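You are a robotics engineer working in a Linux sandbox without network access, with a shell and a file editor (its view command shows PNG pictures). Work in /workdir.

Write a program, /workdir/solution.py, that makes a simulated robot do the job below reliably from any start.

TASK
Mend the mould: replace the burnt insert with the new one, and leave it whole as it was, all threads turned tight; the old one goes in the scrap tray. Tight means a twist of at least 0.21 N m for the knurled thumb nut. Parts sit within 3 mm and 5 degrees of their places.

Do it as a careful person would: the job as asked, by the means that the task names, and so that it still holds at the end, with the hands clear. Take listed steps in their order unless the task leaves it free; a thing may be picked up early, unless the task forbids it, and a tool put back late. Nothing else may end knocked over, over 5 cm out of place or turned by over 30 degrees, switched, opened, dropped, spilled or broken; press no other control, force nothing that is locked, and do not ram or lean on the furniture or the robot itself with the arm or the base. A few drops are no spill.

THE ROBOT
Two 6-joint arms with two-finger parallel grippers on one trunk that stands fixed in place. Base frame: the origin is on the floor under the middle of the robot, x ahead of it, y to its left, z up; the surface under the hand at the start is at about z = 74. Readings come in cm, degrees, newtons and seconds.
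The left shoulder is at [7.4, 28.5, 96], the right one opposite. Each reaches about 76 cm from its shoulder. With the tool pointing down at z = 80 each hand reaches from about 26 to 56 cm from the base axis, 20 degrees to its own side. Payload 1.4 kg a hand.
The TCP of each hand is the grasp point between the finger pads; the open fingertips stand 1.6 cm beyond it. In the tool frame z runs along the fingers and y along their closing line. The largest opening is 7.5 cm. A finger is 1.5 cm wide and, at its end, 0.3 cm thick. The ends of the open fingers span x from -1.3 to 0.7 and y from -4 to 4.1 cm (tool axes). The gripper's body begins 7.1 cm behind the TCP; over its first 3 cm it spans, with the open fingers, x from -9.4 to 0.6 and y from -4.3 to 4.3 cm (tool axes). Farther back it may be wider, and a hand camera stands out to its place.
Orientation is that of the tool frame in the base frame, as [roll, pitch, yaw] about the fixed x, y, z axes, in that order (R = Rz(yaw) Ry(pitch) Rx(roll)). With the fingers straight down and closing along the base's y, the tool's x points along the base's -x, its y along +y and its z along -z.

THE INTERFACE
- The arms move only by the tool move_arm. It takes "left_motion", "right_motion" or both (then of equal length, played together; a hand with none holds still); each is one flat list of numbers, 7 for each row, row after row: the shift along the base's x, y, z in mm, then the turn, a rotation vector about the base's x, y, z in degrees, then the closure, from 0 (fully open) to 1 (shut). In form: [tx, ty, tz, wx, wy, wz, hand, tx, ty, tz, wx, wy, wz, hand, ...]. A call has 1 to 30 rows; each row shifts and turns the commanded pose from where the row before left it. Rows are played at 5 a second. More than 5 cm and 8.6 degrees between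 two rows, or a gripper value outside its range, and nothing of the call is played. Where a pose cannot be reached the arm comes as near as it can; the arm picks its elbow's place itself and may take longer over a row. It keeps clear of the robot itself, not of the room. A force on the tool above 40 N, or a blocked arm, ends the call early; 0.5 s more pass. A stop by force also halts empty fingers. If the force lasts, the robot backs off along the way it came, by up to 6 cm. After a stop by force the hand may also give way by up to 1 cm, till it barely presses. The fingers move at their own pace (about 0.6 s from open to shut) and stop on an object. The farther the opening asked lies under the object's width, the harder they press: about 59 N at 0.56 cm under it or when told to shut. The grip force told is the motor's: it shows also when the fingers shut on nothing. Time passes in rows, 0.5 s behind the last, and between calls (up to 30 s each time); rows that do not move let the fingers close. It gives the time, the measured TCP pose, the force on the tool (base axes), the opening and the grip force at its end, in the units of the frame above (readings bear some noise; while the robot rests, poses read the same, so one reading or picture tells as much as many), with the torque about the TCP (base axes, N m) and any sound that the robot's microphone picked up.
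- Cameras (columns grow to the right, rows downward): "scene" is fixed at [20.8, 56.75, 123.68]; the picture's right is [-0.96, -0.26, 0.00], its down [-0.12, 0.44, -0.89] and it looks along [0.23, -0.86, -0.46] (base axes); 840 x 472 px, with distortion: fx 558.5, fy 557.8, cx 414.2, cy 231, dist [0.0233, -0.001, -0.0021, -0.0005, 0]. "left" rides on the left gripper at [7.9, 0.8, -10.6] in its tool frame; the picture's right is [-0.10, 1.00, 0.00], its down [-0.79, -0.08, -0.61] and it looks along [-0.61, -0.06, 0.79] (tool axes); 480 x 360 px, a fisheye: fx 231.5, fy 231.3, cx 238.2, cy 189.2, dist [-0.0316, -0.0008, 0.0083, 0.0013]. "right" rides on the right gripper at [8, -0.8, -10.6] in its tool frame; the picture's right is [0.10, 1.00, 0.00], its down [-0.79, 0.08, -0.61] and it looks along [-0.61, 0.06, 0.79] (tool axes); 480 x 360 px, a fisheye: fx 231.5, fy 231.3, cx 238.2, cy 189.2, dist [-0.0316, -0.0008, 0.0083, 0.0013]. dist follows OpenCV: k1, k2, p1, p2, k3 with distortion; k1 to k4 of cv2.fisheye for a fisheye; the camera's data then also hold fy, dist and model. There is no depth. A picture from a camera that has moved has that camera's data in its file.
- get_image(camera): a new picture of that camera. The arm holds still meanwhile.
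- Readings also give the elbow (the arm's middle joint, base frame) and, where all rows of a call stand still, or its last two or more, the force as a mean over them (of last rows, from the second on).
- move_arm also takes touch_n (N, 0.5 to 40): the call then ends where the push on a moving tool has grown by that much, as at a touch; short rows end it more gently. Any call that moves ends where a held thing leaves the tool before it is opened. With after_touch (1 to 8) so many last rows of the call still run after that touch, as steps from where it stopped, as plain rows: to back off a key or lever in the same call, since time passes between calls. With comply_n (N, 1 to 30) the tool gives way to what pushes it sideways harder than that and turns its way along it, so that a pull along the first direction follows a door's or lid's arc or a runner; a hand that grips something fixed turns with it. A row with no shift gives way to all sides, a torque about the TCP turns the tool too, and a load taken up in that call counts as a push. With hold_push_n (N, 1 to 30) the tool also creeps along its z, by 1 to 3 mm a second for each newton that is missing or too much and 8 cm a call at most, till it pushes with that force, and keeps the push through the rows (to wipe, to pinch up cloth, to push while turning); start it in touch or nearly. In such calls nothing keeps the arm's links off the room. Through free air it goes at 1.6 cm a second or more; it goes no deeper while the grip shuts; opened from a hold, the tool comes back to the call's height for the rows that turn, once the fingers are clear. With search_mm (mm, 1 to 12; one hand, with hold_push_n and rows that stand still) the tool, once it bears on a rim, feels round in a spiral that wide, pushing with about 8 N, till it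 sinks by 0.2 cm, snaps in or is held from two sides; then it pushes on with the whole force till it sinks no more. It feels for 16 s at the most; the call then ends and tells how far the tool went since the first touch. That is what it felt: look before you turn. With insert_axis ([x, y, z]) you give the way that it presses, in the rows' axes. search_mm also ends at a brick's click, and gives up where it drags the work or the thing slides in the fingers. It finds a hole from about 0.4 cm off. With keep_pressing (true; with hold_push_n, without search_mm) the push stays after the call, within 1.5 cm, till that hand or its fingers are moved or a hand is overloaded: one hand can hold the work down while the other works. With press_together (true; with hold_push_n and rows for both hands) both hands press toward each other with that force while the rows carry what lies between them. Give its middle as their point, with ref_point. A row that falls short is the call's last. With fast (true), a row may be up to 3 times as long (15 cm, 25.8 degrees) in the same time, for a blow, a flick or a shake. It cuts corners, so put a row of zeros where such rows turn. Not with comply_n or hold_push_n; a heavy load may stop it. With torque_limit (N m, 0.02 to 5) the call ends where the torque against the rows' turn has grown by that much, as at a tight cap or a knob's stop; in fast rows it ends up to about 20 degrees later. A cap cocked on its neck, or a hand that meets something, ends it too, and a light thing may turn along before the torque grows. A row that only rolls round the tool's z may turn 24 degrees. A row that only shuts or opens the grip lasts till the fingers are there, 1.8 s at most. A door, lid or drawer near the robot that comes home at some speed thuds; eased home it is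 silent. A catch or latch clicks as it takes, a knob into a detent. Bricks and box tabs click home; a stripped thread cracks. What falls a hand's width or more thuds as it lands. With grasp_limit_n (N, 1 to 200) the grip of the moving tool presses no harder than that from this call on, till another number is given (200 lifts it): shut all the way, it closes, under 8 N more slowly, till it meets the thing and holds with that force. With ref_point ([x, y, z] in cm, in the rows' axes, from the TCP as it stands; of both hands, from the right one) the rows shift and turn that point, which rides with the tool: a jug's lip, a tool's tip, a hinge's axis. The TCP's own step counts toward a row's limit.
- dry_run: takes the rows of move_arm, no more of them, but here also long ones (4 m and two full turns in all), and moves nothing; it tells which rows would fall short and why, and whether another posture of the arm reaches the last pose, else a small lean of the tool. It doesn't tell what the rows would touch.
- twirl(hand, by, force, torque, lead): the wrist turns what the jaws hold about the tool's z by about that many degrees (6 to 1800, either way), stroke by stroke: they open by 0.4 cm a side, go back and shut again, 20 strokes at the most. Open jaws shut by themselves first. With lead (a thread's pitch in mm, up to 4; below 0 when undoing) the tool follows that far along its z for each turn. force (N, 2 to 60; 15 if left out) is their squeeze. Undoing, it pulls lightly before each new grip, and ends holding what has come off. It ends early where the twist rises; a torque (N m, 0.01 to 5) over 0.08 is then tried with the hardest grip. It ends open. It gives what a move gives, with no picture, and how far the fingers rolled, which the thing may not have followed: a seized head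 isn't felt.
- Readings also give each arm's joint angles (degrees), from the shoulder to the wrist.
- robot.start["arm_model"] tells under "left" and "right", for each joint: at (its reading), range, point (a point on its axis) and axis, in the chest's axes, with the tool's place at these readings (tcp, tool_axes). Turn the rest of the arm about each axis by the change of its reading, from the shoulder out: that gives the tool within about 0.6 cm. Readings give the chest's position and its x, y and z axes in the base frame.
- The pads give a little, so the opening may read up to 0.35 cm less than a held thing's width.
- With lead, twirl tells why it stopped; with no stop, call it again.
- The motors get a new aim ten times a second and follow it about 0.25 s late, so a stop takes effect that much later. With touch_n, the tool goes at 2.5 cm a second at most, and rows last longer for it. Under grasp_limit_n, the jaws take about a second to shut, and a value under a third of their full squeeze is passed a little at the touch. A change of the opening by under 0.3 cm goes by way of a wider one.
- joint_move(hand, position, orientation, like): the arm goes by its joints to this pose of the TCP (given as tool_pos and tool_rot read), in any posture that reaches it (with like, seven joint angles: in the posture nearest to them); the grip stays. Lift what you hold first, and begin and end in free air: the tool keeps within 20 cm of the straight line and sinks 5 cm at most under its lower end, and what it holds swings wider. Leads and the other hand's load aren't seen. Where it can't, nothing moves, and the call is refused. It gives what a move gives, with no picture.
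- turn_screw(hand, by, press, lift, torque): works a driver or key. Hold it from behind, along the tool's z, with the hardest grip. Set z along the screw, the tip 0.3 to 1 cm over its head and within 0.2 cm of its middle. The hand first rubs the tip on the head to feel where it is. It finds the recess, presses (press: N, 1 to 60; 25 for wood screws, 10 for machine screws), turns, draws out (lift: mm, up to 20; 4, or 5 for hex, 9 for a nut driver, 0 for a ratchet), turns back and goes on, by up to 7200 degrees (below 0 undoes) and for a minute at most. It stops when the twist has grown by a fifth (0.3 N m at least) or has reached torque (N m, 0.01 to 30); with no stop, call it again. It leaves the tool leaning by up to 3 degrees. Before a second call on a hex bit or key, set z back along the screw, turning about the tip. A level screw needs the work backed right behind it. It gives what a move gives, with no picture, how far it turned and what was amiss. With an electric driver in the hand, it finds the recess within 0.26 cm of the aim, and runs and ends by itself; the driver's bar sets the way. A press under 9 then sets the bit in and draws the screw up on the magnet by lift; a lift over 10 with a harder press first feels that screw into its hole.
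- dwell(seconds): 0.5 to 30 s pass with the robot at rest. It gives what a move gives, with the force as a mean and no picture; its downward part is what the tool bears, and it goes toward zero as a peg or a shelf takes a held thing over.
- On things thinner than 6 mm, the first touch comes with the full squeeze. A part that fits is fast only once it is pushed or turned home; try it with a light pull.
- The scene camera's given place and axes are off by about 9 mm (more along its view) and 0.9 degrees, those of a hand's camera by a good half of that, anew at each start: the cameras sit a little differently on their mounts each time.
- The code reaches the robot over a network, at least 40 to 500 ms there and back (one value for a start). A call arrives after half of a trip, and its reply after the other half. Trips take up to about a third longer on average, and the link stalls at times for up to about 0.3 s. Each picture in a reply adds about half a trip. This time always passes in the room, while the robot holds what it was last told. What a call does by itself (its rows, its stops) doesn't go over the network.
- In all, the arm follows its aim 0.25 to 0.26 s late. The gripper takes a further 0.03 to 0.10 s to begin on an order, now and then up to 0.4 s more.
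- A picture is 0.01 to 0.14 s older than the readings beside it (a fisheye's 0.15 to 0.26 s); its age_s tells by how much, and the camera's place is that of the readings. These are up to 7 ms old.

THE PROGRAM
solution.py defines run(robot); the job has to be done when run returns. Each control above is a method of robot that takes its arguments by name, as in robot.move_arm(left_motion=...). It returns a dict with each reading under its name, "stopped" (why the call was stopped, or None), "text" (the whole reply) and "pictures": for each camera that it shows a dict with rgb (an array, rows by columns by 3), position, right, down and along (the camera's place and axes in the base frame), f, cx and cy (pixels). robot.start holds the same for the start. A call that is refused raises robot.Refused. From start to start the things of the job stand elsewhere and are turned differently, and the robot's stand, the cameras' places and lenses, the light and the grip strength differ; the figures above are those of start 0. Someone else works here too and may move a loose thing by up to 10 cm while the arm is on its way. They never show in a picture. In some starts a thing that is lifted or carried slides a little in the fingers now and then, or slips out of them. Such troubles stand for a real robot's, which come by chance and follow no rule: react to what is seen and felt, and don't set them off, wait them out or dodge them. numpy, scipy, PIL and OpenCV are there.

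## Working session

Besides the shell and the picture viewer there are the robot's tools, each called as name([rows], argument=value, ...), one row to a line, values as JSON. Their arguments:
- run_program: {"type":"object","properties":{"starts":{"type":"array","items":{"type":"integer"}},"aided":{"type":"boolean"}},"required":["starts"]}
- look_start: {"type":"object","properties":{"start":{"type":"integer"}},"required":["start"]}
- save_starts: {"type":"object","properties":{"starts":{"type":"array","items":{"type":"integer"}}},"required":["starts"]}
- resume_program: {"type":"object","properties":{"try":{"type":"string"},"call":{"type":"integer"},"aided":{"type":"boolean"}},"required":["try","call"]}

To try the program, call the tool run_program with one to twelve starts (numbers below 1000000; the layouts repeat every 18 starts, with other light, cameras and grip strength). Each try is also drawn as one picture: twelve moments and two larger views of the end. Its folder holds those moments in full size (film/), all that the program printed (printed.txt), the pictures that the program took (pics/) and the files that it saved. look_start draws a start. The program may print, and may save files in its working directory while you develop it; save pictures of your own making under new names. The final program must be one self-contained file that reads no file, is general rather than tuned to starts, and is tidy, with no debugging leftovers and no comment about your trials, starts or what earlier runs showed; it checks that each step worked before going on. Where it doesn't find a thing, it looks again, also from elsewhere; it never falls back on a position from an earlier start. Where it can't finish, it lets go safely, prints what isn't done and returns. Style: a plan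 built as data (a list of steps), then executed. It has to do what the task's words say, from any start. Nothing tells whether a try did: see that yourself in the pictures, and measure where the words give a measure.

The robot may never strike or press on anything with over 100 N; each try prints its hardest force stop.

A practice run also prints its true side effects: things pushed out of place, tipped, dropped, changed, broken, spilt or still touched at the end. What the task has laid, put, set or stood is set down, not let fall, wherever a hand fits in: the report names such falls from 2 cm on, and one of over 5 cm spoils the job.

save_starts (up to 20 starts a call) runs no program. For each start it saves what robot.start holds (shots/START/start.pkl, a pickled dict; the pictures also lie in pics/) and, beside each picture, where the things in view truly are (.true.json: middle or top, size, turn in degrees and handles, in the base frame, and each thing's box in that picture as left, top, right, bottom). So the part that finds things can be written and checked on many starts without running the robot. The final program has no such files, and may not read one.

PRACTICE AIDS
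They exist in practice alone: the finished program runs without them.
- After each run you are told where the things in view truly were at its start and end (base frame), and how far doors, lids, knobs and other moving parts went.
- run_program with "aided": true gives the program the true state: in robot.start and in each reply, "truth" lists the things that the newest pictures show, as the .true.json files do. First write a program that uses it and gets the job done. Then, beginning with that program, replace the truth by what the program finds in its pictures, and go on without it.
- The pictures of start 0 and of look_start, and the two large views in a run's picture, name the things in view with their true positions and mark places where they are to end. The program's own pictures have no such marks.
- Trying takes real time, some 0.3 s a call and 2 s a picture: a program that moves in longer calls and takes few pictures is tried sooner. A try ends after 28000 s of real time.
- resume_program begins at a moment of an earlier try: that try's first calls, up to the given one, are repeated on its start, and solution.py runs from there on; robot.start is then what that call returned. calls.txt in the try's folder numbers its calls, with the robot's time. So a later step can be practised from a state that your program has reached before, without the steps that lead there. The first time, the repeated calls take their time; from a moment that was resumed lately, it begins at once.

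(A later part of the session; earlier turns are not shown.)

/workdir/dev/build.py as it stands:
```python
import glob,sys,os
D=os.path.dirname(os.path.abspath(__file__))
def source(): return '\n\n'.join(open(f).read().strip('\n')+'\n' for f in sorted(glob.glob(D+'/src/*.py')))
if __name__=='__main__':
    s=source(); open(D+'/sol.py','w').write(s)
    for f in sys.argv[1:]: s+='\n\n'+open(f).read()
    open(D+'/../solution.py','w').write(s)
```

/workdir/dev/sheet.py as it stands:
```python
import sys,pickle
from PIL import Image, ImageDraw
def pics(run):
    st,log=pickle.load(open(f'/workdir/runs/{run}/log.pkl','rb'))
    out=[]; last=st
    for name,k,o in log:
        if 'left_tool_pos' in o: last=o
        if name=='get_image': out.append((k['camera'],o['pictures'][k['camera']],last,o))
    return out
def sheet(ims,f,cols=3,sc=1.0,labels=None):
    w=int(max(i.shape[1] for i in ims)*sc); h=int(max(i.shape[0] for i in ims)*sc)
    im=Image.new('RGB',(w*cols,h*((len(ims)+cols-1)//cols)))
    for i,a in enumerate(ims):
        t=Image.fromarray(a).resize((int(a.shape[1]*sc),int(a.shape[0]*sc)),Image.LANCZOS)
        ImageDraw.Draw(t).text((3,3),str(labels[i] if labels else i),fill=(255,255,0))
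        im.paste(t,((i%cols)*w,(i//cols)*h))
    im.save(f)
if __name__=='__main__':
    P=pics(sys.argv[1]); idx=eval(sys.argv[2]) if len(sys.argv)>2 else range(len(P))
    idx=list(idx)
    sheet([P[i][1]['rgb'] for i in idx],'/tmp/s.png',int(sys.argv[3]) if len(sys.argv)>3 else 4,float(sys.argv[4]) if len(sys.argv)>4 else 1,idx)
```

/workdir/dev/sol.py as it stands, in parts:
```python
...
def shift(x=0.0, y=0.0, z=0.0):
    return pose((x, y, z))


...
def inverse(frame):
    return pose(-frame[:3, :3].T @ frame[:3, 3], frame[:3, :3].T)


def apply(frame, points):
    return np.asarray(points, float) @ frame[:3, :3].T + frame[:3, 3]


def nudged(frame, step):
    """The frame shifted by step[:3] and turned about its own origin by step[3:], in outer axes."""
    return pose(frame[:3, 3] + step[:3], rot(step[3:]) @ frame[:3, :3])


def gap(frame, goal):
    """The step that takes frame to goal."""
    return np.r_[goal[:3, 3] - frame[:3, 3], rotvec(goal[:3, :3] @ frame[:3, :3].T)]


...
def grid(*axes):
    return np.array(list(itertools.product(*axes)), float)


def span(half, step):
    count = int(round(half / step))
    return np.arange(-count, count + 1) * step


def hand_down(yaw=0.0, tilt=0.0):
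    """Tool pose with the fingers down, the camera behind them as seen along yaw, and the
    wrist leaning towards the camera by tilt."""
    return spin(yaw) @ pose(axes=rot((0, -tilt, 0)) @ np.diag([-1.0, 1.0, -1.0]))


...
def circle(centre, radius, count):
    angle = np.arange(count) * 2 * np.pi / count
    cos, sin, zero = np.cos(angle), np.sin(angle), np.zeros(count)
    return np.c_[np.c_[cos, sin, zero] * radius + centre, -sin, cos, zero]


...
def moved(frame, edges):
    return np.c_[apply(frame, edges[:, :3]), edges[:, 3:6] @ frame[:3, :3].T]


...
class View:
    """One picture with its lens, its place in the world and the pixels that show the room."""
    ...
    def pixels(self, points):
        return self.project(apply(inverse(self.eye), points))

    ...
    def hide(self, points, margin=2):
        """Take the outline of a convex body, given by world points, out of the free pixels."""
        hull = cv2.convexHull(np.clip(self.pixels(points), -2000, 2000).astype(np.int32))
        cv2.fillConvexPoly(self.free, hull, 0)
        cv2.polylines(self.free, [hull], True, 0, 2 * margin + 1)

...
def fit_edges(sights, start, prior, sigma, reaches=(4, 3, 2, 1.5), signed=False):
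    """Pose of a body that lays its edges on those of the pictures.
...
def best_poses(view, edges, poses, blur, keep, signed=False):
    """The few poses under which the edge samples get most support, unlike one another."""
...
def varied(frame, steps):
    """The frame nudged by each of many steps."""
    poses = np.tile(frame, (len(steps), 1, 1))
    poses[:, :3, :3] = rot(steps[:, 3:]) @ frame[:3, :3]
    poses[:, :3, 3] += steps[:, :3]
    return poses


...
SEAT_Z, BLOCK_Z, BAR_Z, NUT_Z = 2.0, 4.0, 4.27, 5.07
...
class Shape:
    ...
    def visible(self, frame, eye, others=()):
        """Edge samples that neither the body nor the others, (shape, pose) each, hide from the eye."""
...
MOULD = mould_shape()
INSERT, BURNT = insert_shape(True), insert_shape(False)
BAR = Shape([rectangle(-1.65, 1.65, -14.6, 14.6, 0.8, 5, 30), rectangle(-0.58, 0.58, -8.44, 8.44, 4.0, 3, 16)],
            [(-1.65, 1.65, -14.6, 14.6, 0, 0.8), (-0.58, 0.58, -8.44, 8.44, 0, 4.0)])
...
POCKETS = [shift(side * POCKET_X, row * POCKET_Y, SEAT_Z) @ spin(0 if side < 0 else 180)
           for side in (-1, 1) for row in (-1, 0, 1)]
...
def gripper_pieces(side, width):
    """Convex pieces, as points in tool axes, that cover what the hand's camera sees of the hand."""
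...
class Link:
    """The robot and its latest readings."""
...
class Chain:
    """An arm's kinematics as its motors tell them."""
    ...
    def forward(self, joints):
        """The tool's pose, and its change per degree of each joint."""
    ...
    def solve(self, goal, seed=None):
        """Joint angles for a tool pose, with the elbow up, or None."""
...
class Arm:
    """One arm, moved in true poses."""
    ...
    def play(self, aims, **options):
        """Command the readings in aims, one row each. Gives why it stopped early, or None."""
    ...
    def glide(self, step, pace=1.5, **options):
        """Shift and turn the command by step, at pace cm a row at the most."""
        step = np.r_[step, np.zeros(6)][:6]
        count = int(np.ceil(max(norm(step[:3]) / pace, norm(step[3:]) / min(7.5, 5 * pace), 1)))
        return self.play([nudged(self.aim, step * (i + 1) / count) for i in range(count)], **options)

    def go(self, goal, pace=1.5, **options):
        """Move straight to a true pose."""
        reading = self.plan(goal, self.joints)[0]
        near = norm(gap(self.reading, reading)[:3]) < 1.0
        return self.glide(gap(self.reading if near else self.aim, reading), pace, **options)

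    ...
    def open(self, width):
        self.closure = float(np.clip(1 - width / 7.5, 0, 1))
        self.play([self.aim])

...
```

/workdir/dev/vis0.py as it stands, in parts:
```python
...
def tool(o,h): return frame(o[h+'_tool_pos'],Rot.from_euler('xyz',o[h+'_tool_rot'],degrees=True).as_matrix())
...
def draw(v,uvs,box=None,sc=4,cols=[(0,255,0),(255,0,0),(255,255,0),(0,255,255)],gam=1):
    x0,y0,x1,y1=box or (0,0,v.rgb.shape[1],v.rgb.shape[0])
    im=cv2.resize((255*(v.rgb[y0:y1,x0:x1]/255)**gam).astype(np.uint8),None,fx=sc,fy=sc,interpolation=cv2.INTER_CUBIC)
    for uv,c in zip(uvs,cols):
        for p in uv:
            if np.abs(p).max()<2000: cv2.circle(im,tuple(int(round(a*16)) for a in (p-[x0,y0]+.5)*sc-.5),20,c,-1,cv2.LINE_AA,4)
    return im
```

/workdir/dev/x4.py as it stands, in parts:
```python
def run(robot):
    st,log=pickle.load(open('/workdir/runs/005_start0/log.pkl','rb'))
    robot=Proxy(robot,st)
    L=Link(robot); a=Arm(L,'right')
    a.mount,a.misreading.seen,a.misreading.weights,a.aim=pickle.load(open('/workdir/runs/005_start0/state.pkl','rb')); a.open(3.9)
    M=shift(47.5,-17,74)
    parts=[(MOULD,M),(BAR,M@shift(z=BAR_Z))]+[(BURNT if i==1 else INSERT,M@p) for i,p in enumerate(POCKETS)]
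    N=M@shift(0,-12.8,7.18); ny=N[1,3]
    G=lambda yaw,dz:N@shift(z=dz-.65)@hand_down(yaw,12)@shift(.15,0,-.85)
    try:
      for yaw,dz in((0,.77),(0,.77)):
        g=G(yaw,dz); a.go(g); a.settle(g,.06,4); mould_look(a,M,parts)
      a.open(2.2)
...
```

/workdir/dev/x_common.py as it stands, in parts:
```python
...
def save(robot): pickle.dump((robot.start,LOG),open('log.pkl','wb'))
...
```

resume_program(try="005_start0", call=128, aided=true)

```text
start 0: the program ran to its end; ended at 423 s after 85 calls; force stops 0; side effects: none; picture: runs/007_start0/film.png
truly, at the start (base frame, cm): insert middle [44.4, -9.5, 78.0], turned -90.0 degrees; insert middle [39.8, -40.1, 76.0], turned 35.0 degrees; insert middle [44.4, -24.5, 78.0], turned -90.0 degrees; insert middle [50.6, -9.5, 78.0], turned 90.0 degrees; insert middle [50.6, -17.0, 78.0], turned 90.0 degrees; insert middle [50.6, -24.5, 78.0], turned 90.0 degrees; clamp bar middle [47.5, -17.0, 80.3], turned -90.0 degrees; knurled thumb nut middle [47.5, -4.2, 80.1], turned -90.0 degrees; knurled thumb nut middle [47.5, -29.8, 80.1], turned -90.0 degrees; burnt insert middle [44.4, -17.0, 78.0], turned -90.0 degrees; mould scrap top [39.9, 7.4, 74.4], turned -72.0 degrees; jaw pad middle [25.5, 8.0, 75.7], turned -87.0 degrees; scrap tray middle [39.9, 7.4, 75.5], turned -72.0 degrees
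truly, at the end (base frame, cm): insert middle [44.4, -9.5, 78.0], turned -90.0 degrees; insert middle [39.8, -40.1, 76.0], turned 35.0 degrees; insert middle [44.4, -24.5, 78.0], turned -90.0 degrees; insert middle [50.6, -9.5, 78.0], turned 90.0 degrees; insert middle [50.6, -17.0, 78.0], turned 90.0 degrees; insert middle [50.6, -24.5, 78.0], turned 90.0 degrees; clamp bar middle [47.5, -17.0, 80.3], turned -90.0 degrees; knurled thumb nut middle [47.5, -4.2, 80.1], turned -90.0 degrees; knurled thumb nut middle [47.5, -29.8, 80.8], turned 96.0 degrees; burnt insert middle [44.4, -17.0, 78.0], turned -90.0 degrees; mould scrap top [39.9, 7.4, 74.4], turned -72.0 degrees; leaflet middle [70.6, -13.6, 87.3], turned -94.0 degrees; jaw pad middle [25.5, 8.0, 75.7], turned -87.0 degrees; scrap tray middle [39.9, 7.4, 75.5], turned -72.0 degrees; lock pin middle [34.0, 63.1, 75.6], turned -90.0 degrees; black-tipped post strap middle [45.3, -70.5, 75.9], turned 0.0 degrees
02  0.17  0.45  0.01]
[([47.5, -29.8, 82.3], -82.0, 0)]
  look 0.82 173 [-0.07 -0.04 -0.01 -0.16  0.02 -0.2 ]
[([47.4, -29.8, 81.6], -83.0, 0)]
off (0.2, 0) [ 0.26  0.02  1.52 -0.05  0.09  0.02] [([47.7, -29.6, 81.7], -82.0, 1)]
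  -> 17.8 [ 0.4   0.14  0.93 -0.59 -1.42 -0.06] [ 0.3 -0.3  6.9] [([47.9, -29.6, 81.2], -83.0, 2)] None ['the right tool went since the first touch: [0.04, 0.05, 0.02]']
off (0, 0.2) [-0.04  0.22  0.98 -0.23  0.2   0.04] [([47.4, -29.5, 81.2], -83.0, 0)]
  -> 17.4 [ 0.02  0.16  0.91 -1.17 -1.86 -0.47] [-0.3 -0.2  6.5] [([47.5, -29.4, 81.2], -83.0, 3)] None ['the right tool went since the first touch: [0.05, 0.06, 0.01]']
off (-0.3, 0) [-0.37 -0.08  1.01  0.07  0.16 -0.26] [([47.1, -29.6, 81.1], -83.0, 0)]
  -> 17.4 [-0.36  0.09  0.89 -1.   -2.07 -0.22] [ 0.4 -0.1  6.7] [([47.2, -29.6, 81.1], -83.0, 3)] None ['the right tool went since the first touch: [0.05, 0.06, -0.01]']
off (0, -0.3) [-0.27 -0.22  0.97  0.26  0.74 -0.  ] [([47.2, -29.7, 81.2], -82.0, 0)]
  -> 17.5 [-0.01 -0.14  0.63 -0.89 -0.69 -0.38] [-1.7  0.9  5.7] [([47.5, -29.8, 80.9], -84.0, 0)] None ['the right tool went since the first touch: [0.27, -0.05, -0.28]']
off (0, 0) [-0.06 -0.01  0.78 -0.01  0.28  0.07] [([47.5, -29.8, 81.0], -84.0, 1)]
  -> 17.6 [ 0.    0.06  0.62 -0.53 -0.35 -0.4 ] [-0.5 -0.7  7.1] [([47.5, -29.8, 80.9], -84.0, 0)] None ['the right tool went since the first touch: [0.01, 0.03, -0.01]']
0 403.0 [-0.08  0.32 -0.24 -3.43 -3.33  1.65] F [ 3.2 -0.4  8.4] 0.08 2.76 59.3 [([47.5, -29.8, 80.8], 117.0, 0)] None []
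    rise 0.08 [ 2.4 -0.4 -0.5] [([47.5, -29.8, 80.8], 116.0, 0)]
1 412.3 [  0.05  -0.29  -1.1   -1.93  -5.86 137.44] F [ 0.5 -0.4 -3.8] -0.07 2.8 57.3 [([47.5, -29.8, 80.8], 118.0, 0)] stopped in row 4 (right hand): the torque grew by the amount asked; the commanded pose is now the measured one ['stopped in row 4 (right hand): the torque grew by the amount asked; the commanded pose is now the measured one']
  tight 1.2 0.16 [([47.5, -29.8, 80.8], 117.0, 0)] []
  tight 1.65 0.09 [([47.5, -29.8, 80.8], 114.0, 0)] []
  tight 1.73 0.11 [([47.5, -29.8, 80.8], 111.0, 0)] []
  tight 1.33 0.15 [([47.5, -29.8, 80.8], 108.0, 0)] []
  tight 1.78 0.14 [([47.5, -29.8, 80.8], 105.0, 0)] []
  tight 1.38 0.11 [([47.5, -29.8, 80.8], 102.0, 0)] []
  tight 1.68 0.17 [([47.5, -29.8, 80.8], 99.0, 0)] []
  tight 1.48 0.15 [([47.5, -29.8, 80.8], 96.0, 0)] []
  look 0.88 255 [ 0.03 -0.05 -0.01 -0.07  0.   -0.06]
  look 0.9 306 [-0.06  0.03 -0.03  0.03  0.01  0.04]
```

```bash
cd /workdir/dev
cat > j1.py <<'E'
import build,pickle,sys; exec(build.source())
np.set_printoptions(precision=2,suppress=True,linewidth=200)
from vis0 import tool
def series(run,side):
    st,log=pickle.load(open(f'/workdir/runs/{run}/log.pkl','rb'))
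    ch=Chain(st,side); aim=tool(st,side); q=np.array(st[side+'_joint angles'])[ch.used]; qc=ch.solve(aim,q); out=[]
    for name,k,o in log:
        if name!='move_arm' or side+'_motion' not in k: continue
        rows=np.array(k[side+'_motion']).reshape(-1,7); path=[qc]
        for r in rows:
            aim=nudged(aim,np.r_[r[:3]/10,r[3:6]]); s=ch.solve(aim,path[-1])
            if s is None: return out
            path.append(s)
        qc=path[-1]; q0=q; q=ch.solve(tool(o,side),qc)
        if o['stopped']: aim=tool(o,side); qc=q
        out.append((qc,q,q-q0,np.array(path),o))
    return out
if __name__=='__main__':
  for qc,q,dq,path,o in series(sys.argv[1],sys.argv[2])[:int(sys.argv[3])]:
    print(len(path)-1,'dcmd',path[-1]-path[0],'dq',dq,'err',qc-q)
E
python3 j1.py 005_start0 right 24
```

```text
4 dcmd [-8.23  6.95 15.48 -7.29  0.28 -8.33] dq [-7.77  7.03 15.12 -7.15  0.22 -7.62] err [-0.39 -0.    0.31 -0.1   0.08 -0.67]
1 dcmd [0. 0. 0. 0. 0. 0.] dq [-0.08  0.06 -0.06  0.09 -0.08 -0.08] err [-0.31 -0.07  0.36 -0.2   0.16 -0.59]
1 dcmd [0. 0. 0. 0. 0. 0.] dq [-0.05  0.    0.38 -0.28 -0.01 -0.34] err [-0.26 -0.07 -0.01  0.08  0.17 -0.25]
1 dcmd [0. 0. 0. 0. 0. 0.] dq [ 0.    0.01  0.02 -0.02  0.    0.  ] err [-0.26 -0.08 -0.03  0.1   0.17 -0.25]
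6 dcmd [  4.29  20.73 -26.06  -9.68   0.     4.29] dq [  3.82  20.88 -26.64  -8.97  -0.15   3.73] err [ 0.21 -0.22  0.55 -0.6   0.32  0.31]
8 dcmd [ -4.     4.71   2.55 -14.11 -11.55 -58.45] dq [ -3.82   4.4    2.77 -14.23 -11.09 -57.88] err [ 0.02  0.08  0.33 -0.47 -0.14 -0.26]
1 dcmd [ 0.02  0.07  0.3  -0.42 -0.12 -0.23] dq [-0.09  0.17  0.06 -0.08 -0.34 -0.51] err [ 0.14 -0.01  0.57 -0.82  0.07  0.02]
8 dcmd [-0.54 -0.74  1.68 -6.   10.1  53.99] dq [-0.34 -0.51  2.38 -6.81  9.92 53.76] err [-0.06 -0.24 -0.12 -0.01  0.26  0.25]
1 dcmd [-0.25 -0.35 -0.39  0.49 -0.    0.19] dq [-0.17 -0.16 -0.43  0.58  0.13  0.13] err [-0.14 -0.44 -0.08 -0.11  0.13  0.32]
1 dcmd [-0.06 -0.13 -0.01 -0.02 -0.08  0.05] dq [-0.25 -0.26 -0.03 -0.12 -0.17  0.15] err [ 0.05 -0.31 -0.07 -0.01  0.22  0.22]
1 dcmd [ 0.09  0.01  0.01  0.05  0.02 -0.04] dq [ 0.1  -0.04  0.08 -0.05  0.02  0.09] err [ 0.05 -0.26 -0.14  0.09  0.23  0.09]
8 dcmd [-0.54  1.12 -2.12  6.34  9.83 53.66] dq [-0.29  0.64 -2.13  5.94  9.99 53.84] err [-0.2   0.21 -0.13  0.49  0.06 -0.09]
1 dcmd [-0.29  0.19  0.42 -0.1  -0.29 -0.22] dq [-0.36  0.32  0.31  0.23 -0.24 -0.12] err [-0.13  0.08 -0.02  0.16  0.01 -0.19]
1 dcmd [ 0.02 -0.06  0.09 -0.21 -0.05 -0.08] dq [-0.07 -0.06  0.05 -0.13  0.02  0.01] err [-0.03  0.07  0.03  0.08 -0.07 -0.27]
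1 dcmd [ 0.07 -0.03  0.07 -0.13 -0.07 -0.08] dq [-0.07 -0.02 -0.03  0.02 -0.03 -0.27] err [ 0.1   0.06  0.13 -0.07 -0.11 -0.08]
2 dcmd [ 0.02  2.25  3.52 -6.52  0.2   0.2 ] dq [-0.04  2.06  3.37 -6.28  0.    0.03] err [ 0.15  0.25  0.28 -0.31  0.09  0.08]
1 dcmd [ 0.14  0.23  0.25 -0.28  0.08  0.07] dq [ 0.33 -0.01  0.61 -0.56  0.16  0.13] err [-0.04  0.49 -0.08 -0.03  0.01  0.02]
1 dcmd [-0.11  0.15 -0.2   0.15 -0.04 -0.03] dq [-0.28 -0.07  0.05 -0.03 -0.16 -0.18] err [ 0.13  0.71 -0.33  0.14  0.14  0.17]
16 dcmd [   1.03   -0.27   -0.27    0.51  -19.85 -107.76] dq [   0.77    0.3    -0.43    0.29  -20.49 -107.38] err [ 0.39  0.14 -0.17  0.35  0.78 -0.22]
1 dcmd [ 0.   -0.59 -0.51  1.1   0.    0.  ] dq [ 0.19 -0.11  0.08  0.13  0.17  0.07] err [ 0.2  -0.34 -0.77  1.32  0.61 -0.29]
9 dcmd [ -1.08   0.58   0.63  -1.35  19.66 107.66] dq [ -0.93  -0.2    0.28  -0.33  20.07 107.15] err [ 0.05  0.45 -0.42  0.3   0.2   0.22]
16 dcmd [   1.07   -0.03   -0.17    0.34  -19.66 -107.65] dq [   0.99    0.23   -0.31    0.28  -20.16 -107.18] err [ 0.13  0.19 -0.27  0.35  0.69 -0.25]
1 dcmd [ 0.   -0.58 -0.51  1.1   0.    0.  ] dq [-0.03  0.01 -0.12  0.24  0.03  0.04] err [ 0.16 -0.4  -0.67  1.21  0.66 -0.29]
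9 dcmd [ -1.     0.49   0.67  -1.37  20.09 107.92] dq [ -0.81  -0.33   0.54  -0.87  20.51 107.42] err [-0.02  0.42 -0.54  0.71  0.24  0.21]
```

```bash
cd /workdir/dev; cat > x5.py <<'E'
def run(robot):
    L=Link(robot); a=Arm(L,'right'); rng=np.random.default_rng(0)
    G=shift(47,-25,90)@hand_down(40,12)
    a.go(G,3); a.play([a.aim]*2); R={}
    try:
      for ax in range(3):
        out=[]
        for s in [1]*10+[-1]*14:
            a.glide(np.eye(3)[ax]*.06*s); out.append(gap(G,a.reading)[:3])
        a.glide(np.eye(3)[ax]*.24)
        R['stair',ax]=np.array(out)
      def jdither(amp,n,decay):
        q=a.chain.solve(a.aim,a.joints); base=a.aim; t,J=a.chain.forward(q)
        a.play([nudged(base,J@(amp*(-decay)**i)) for i in range(n)]+[base])
      def cdither(r,n):
        base=a.aim
        a.play([nudged(base,np.array([np.cos(i*np.pi/2),np.sin(i*np.pi/2),0,0,0,0])*r*(1-i/n)) for i in range(n)]+[base])
      for name,f in dict(none=lambda:None,wait=lambda:a.play([a.aim]*8),j1=lambda:jdither(np.array([1,1,-1.3,1.5,1,1])*1.0,8,.8),j2=lambda:jdither(np.array([1,1,-1.3,1.5,1,1])*.5,8,.9),c=lambda:cdither(.5,12)).items():
        out=[]
        for k in range(8):
            a.glide(gap(a.aim,nudged(G,np.r_[rng.normal(size=3)*.8,0,0,0]))); a.glide(gap(a.aim,G)); f(); out.append(gap(G,a.reading))
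        R[name]=np.array(out); print(name,R[name].mean(0),R[name].std(0))
    finally: pickle.dump(R,open('R.pkl','wb')); save(robot)
E
python3 build.py x_common.py x5.py
```

```text
(no output)
```

run_program(starts=[0,1])

```text
start 0: the program ran to its end; ended at 212 s after 189 calls; force stops 0; side effects: none; picture: runs/008_start0/film.png
truly, at the start (base frame, cm): insert middle [44.4, -9.5, 78.0], turned -90.0 degrees; insert middle [39.8, -40.1, 76.0], turned 35.0 degrees; insert middle [44.4, -24.5, 78.0], turned -90.0 degrees; insert middle [50.6, -9.5, 78.0], turned 90.0 degrees; insert middle [50.6, -17.0, 78.0], turned 90.0 degrees; insert middle [50.6, -24.5, 78.0], turned 90.0 degrees; clamp bar middle [47.5, -17.0, 80.3], turned -90.0 degrees; knurled thumb nut middle [47.5, -4.2, 80.1], turned -90.0 degrees; knurled thumb nut middle [47.5, -29.8, 80.1], turned -90.0 degrees; burnt insert middle [44.4, -17.0, 78.0], turned -90.0 degrees; mould scrap top [39.9, 7.4, 74.4], turned -72.0 degrees; jaw pad middle [25.5, 8.0, 75.7], turned -87.0 degrees; scrap tray middle [39.9, 7.4, 75.5], turned -72.0 degrees
truly, at the end (base frame, cm): insert middle [44.4, -9.5, 78.0], turned -90.0 degrees; insert middle [39.8, -40.1, 76.0], turned 35.0 degrees; insert middle [44.4, -24.5, 78.0], turned -90.0 degrees; insert middle [50.6, -9.5, 78.0], turned 90.0 degrees; insert middle [50.6, -17.0, 78.0], turned 90.0 degrees; insert middle [50.6, -24.5, 78.0], turned 90.0 degrees; clamp bar middle [47.5, -17.0, 80.3], turned -90.0 degrees; knurled thumb nut middle [47.5, -4.2, 80.1], turned -90.0 degrees; knurled thumb nut middle [47.5, -29.8, 80.1], turned -90.0 degrees; burnt insert middle [44.4, -17.0, 78.0], turned -90.0 degrees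; mould scrap top [39.9, 7.4, 74.4], turned -72.0 degrees; jaw pad middle [25.5, 8.0, 75.7], turned -87.0 degrees; leaflet middle [70.6, -13.6, 87.3], turned -94.0 degrees; scrap tray middle [39.9, 7.4, 75.5], turned -72.0 degrees
none [ 0.04 -0.06  0.02 -0.17  0.09 -0.17] [0.05 0.14 0.25 0.04 0.4  0.08]
wait [-0.   -0.04  0.02 -0.07  0.18 -0.14] [0.1  0.14 0.27 0.09 0.5  0.06]
j1 [-0.    0.01 -0.16  0.02  0.09  0.02] [0.05 0.06 0.11 0.07 0.11 0.14]
j2 [ 0.06 -0.03 -0.16  0.04  0.15  0.03] [0.05 0.04 0.07 0.06 0.1  0.1 ]
c [ 0.04  0.   -0.08  0.1   0.17  0.05] [0.05 0.04 0.08 0.05 0.13 0.07]

start 1: the program ran to its end; ended at 268 s after 189 calls; force stops 0; side effects: none; picture: runs/008_start1/film.png
truly, at the start (base frame, cm): insert middle [44.4, -4.5, 78.0], turned -90.0 degrees; insert middle [38.0, -33.5, 76.0], turned 32.0 degrees; insert middle [44.4, -19.5, 78.0], turned -90.0 degrees; insert middle [50.6, -4.5, 78.0], turned 90.0 degrees; insert middle [50.6, -12.0, 78.0], turned 90.0 degrees; insert middle [50.6, -19.5, 78.0], turned 90.0 degrees; clamp bar middle [47.5, -12.0, 80.3], turned -90.0 degrees; knurled thumb nut middle [47.5, 0.8, 80.1], turned -90.0 degrees; knurled thumb nut middle [47.5, -24.8, 80.1], turned -90.0 degrees; burnt insert middle [44.4, -12.0, 78.0], turned -90.0 degrees; mould scrap top [43.5, 13.3, 74.4], turned 20.0 degrees; jaw pad middle [25.5, 13.0, 75.7], turned -87.0 degrees; scrap tray middle [43.5, 13.3, 75.5], turned 20.0 degrees
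truly, at the end (base frame, cm): insert middle [44.4, -4.5, 78.0], turned -90.0 degrees; insert middle [38.0, -33.5, 76.0], turned 32.0 degrees; insert middle [44.4, -19.5, 78.0], turned -90.0 degrees; insert middle [50.6, -4.5, 78.0], turned 90.0 degrees; insert middle [50.6, -12.0, 78.0], turned 90.0 degrees; insert middle [50.6, -19.5, 78.0], turned 90.0 degrees; clamp bar middle [47.5, -12.0, 80.3], turned -90.0 degrees; knurled thumb nut middle [47.5, 0.8, 80.1], turned -90.0 degrees; knurled thumb nut middle [47.5, -24.8, 80.1], turned -90.0 degrees; burnt insert middle [44.4, -12.0, 78.0], turned -90.0 degrees; mould scrap top [43.5, 13.3, 74.4], turned 20.0 degrees; jaw pad middle [25.5, 13.0, 75.7], turned -87.0 degrees; scrap tray middle [43.5, 13.3, 75.5], turned 20.0 degrees; leaflet middle [73.9, -8.5, 87.3], turned -82.0 degrees; black-tipped post strap middle [45.3, -65.5, 75.9], turned 0.0 degrees
none [ 0.05 -0.11 -0.   -0.31 -0.07  0.18] [0.08 0.14 0.26 0.06 0.47 0.07]
wait [ 0.04 -0.07 -0.05 -0.27  0.07  0.18] [0.13 0.06 0.27 0.07 0.5  0.05]
j1 [ 0.08 -0.01 -0.14 -0.11  0.    0.16] [0.07 0.03 0.04 0.06 0.12 0.12]
j2 [ 0.11  0.01 -0.16 -0.11  0.07  0.24] [0.04 0.03 0.1  0.09 0.1  0.13]
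c [ 0.08  0.   -0.13 -0.    0.06  0.16] [0.06 0.03 0.05 0.04 0.11 0.04]
```

```bash
cd /workdir/dev; python3 -c "
import pickle,numpy as np
np.set_printoptions(precision=0,suppress=True,linewidth=220)
for s in (0,1):
  R=pickle.load(open(f'../runs/008_start{s}/R.pkl','rb'))
  for ax in range(3):
    print(s,ax); print((R['stair',ax].T*100).astype(int))
"
```

```text
0 0
[[-21   2  10  15  17  25  39  50  50  70  68  56  49  39  38  28  27  14  10   4  -3 -14 -25 -25]
 [-16 -12 -12   7  -7  -1   1  -3  -1  -1   1   1   1   0   7   1   1  -1 -12  -5 -14 -12  -7  -7]
 [ 15  14  18  20  17  20  10  12  12  15  17   4  -4 -10  -6 -10 -10 -17 -15 -18 -15 -12 -25 -25]]
0 1
[[-11  -6   3   3   3   0   0   0   0  -3  -2  -2  -2   0   3   3   3   4   6   4   4   3   3   6]
 [ -5   7   7  10  10  21  23  32  37  41  37  39  39  35  21  21  23  19  17  17  17  -1 -21 -26]
 [-17 -10   1   1   1   0  -1  -4  -1   1   0   1   1   1  -1  -1  -1  -1   0   1   1  -1  -1  -4]]
0 2
[[  4   2   0   0  -4  -4  -7   0   3   3   3   3   3   3   0   0   0  -4  -3  -7  -7  -7   2   0]
 [-10  -7 -10 -10 -12 -12 -17 -10  -3  -7  -7  -7  -7  -7  -8  -1  -7  -7  -3  -7  -7  -3 -17  -7]
 [ -3  -1  -1  -1   0   0   4  17  32  34  34  34  34  34  26  12  14  10  10  -4  -6  -6  -1 -15]]
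1 0
[[ 17  21  21  22  35  35  35  50  50  64  64  61  60  42  34  28  25  10   3   3  -6  -7 -21 -21]
 [  7  10   8   8   5   5   5   3   3   3   3   3   3  -1   0   7   7  -3  -1  -3  -7  -1  -3  -5]
 [ 18  10  12  12  15  15  15   6   6  17  20  15  15  -3 -14 -18 -18 -25 -29 -26 -26 -29 -26 -29]]
1 1
[[ -7  -6  -4  -4   6   6   7   7   7   4   4   4   7   7   9   9  10  14  14  14  14  15  18  18]
 [  5   7   7   7  19  19  28  28  35  51  50  50  44  39  28  32  26  17  17   5   1  -5 -10 -25]
 [ -9 -10  -9  -7   4   4   9   9  12   9  10  10   9   9   9   9   9   7   9  12  10   9  10   9]]
1 2
[[ 11  11  13   9   6   6  10   3   4   4   4   6   4   6   4   2   2   0   0  -2  -2   0   7  14]
 [-12  -8 -12 -10  -7  -7   0  -7  -7  -7  -7  -7  -7  -8  -8  -8  -8  -8 -10 -14 -14 -10 -10 -16]
 [  9  10  10  12  15  15  34  34  35  35  37  35  37  34  35  28  28  21  23   1   3   3   1   3]]
```

```bash
cd /workdir/dev
python3 - <<'E'
import json,glob
seen={}
for s in range(18):
  for f in glob.glob(f'/workdir/shots/{s}/**/*.true.json',recursive=True):
    d=json.load(open(f)); d=d if isinstance(d,list) else d.get('things',d)
    for t in d:
        seen.setdefault(t['name'],t)
for k,t in seen.items(): print({a:b for a,b in t.items() if a not in('box',)})
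E
cat > g1.py <<'E'
import build,pickle,sys; exec(build.source())
from sheet import pics; from vis0 import draw,tool
P=pics('006_start0'); mount=pickle.load(open('/workdir/runs/005_start0/state.pkl','rb'))[0]
M=shift(47.5,-17,74)
parts=[(MOULD,M),(BAR,M@shift(z=BAR_Z))]+[(BURNT if i==1 else INSERT,M@p) for i,p in enumerate(POCKETS)]
ims=[]
for i,box in((1,(190,120,290,220)),(3,(190,100,290,200)),(3,(190,140,290,240)),(5,(190,120,290,220)),(7,(190,120,290,220)),(7,(190,25,290,125))):
    cam,pic,last,o=P[i]; v=View(pic); T=tool(last,'right'); v.eye=T@mount
    for piece in gripper_pieces('right',last['right_width']): v.hide(apply(T,piece),1)
    E=moved(inverse(M),np.vstack([moved(w,sh.visible(w,v.eye[:3,3],[p for p in parts if p[1] is not w])) for sh,w in parts]))
    c=best_poses(v,E[::2],[v.eye@c@inverse(v.eye)@M for c in varied(np.eye(4),grid([0],[0],[-1,0,1],span(6,.75),span(6,.75),span(4,2)))],1.5,3)
    f=max([fit_edges([(v,lambda _:E)],k,M,[2]*3+[5]*3) for k in c],key=lambda f:f.count)
    v.eye=M@inverse(f.pose)@v.eye
    n=[t for t in o['truth'] if t['name']=='knurled thumb nut' and t['centre'][1]<-20][0]; c=np.array(n['centre'])
    print(f.share,c)
    ims.append(draw(v,[v.pixels(circle(c+[0,0,1.055],1.42,24)[:,:3]),v.pixels(circle(c+[0,0,-.35],1.42,24)[:,:3]),v.pixels(circle((47.5,-29.8,80.15),.4,10)[:,:3]),v.pixels(circle((47.5,-29.8,79.07),.5,10)[:,:3])],box,5,gam=.7))
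from sheet import sheet; sheet(ims,'/tmp/s.png',3)
E
python3 g1.py
```

```text
{'name': 'insert', 'centre': [44.4, -9.5, 78.0], 'size': [3.2, 4.6, 4.0], 'yaw': -90.0, 'tilt': 0, 'foot_top_z': [76.0, 80.0]}
{'name': 'clamp bar', 'centre': [47.5, -17.0, 80.3], 'size': [29.2, 3.3, 4.0], 'yaw': -90.0, 'tilt': 0, 'foot_top_z': [78.3, 82.3]}
{'name': 'knurled thumb nut', 'centre': [47.5, -4.2, 80.1], 'size': [2.9, 2.9, 2.1], 'yaw': -90.0, 'tilt': 0, 'foot_top_z': [79.1, 81.2]}
{'name': 'burnt insert', 'centre': [44.4, -17.0, 78.0], 'size': [3.2, 4.6, 4.0], 'yaw': -90.0, 'tilt': 0, 'foot_top_z': [76.0, 80.0]}
{'name': 'mould scrap', 'top': [39.9, 7.4, 74.4], 'size': [11.4, 11.4], 'yaw': -72.0}
{'name': 'jaw pad', 'centre': [25.5, 8.0, 75.7], 'size': [1.7, 4.1, 3.4], 'yaw': -87.0, 'tilt': 0, 'foot_top_z': [74.0, 77.4]}
{'name': 'scrap tray', 'centre': [39.9, 7.4, 75.5], 'size': [12.0, 12.0, 3.0], 'yaw': -72.0, 'tilt': 0, 'foot_top_z': [74.0, 77.0]}
{'name': 'pasted negative plate', 'centre': [45.3, -68.5, 81.6], 'size': [10.0, 0.5, 13.6], 'yaw': 0.0, 'tilt': 2, 'foot_top_z': [74.8, 88.4]}
{'name': 'black-tipped post strap', 'centre': [45.3, -60.5, 75.9], 'size': [9.3, 2.5, 3.8], 'yaw': 0.0, 'tilt': 0, 'foot_top_z': [74.0, 77.8]}
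{'name': 'leaflet', 'centre': [73.5, 9.9, 87.3], 'size': [42.0, 19.3, 26.5], 'yaw': -102.0, 'tilt': 0, 'foot_top_z': [74.0, 100.5]}
{'name': 'lock pin', 'centre': [34.0, 68.1, 75.6], 'size': [1.6, 7.4, 1.6], 'yaw': -90.0, 'tilt': 5, 'foot_top_z': [74.7, 76.5]}
{'name': 'gripper jaw', 'centre': [54.0, 68.5, 78.6], 'size': [1.2, 3.2, 8.5], 'yaw': -90.0, 'tilt': 0, 'foot_top_z': [74.4, 82.9]}
0.8849557522123894 [ 47.5 -29.8  80.9]
0.930622009569378 [ 47.5 -29.9  84.8]
0.930622009569378 [ 47.5 -29.9  84.8]
0.8427947598253275 [ 47.4 -29.7  81.9]
0.8121546961325967 [ 47.2 -34.9  75. ]
0.8121546961325967 [ 47.2 -34.9  75. ]
```

View /tmp/s.png

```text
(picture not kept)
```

```bash
cd /workdir/dev
python3 - <<'E'
import pickle,numpy as np,json
from sheet import sheet
S=[pickle.load(open(f'/workdir/shots/{s}/start.pkl','rb')) for s in range(18)]
sheet([S[s]['pictures']['scene']['rgb'] for s in (1,3,7,10,15,16)],'/tmp/s.png',2,1.0,[1,3,7,10,15,16])
m=S[0]['arm_model']['right']; print(json.dumps(m))
E
```

```text
{"at": [8.22, 2.91, 0.0, 96.74, 80.17, 89.68, 8.34], "range": [[-148.0, 173.0], [-88.0, 118.0], [0.0, 0.0], [2.0, 175.0], [-88.0, 88.0], [2.0, 178.0], [-118.0, 118.0]], "point": [[6.0, -30.0, -4.09], [7.98, -29.71, 0.0], [7.98, -29.71, 0.0], [9.31, -29.52, 26.37], [34.21, -25.92, 28.18], [38.14, -25.36, 20.79], [34.24, -25.9, 17.25]], "axis": [[0.0, 0.0, 1.0], [-0.1429, 0.9897, 0.0], [0.0, 0.0, 0.0], [-0.1429, 0.9897, 0.0], [-0.1429, 0.9897, 0.0], [-0.9897, -0.1429, -0.0032], [0.0024, 0.006, -1.0]], "slides": [false, false, false, false, false, false, false], "tcp": [29.87, -25.81, 4.14], "tool_axes": [[-1.0, 0.0022, -0.0024], [0.0021, 1.0, 0.006], [0.0024, 0.006, -1.0]]}
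```

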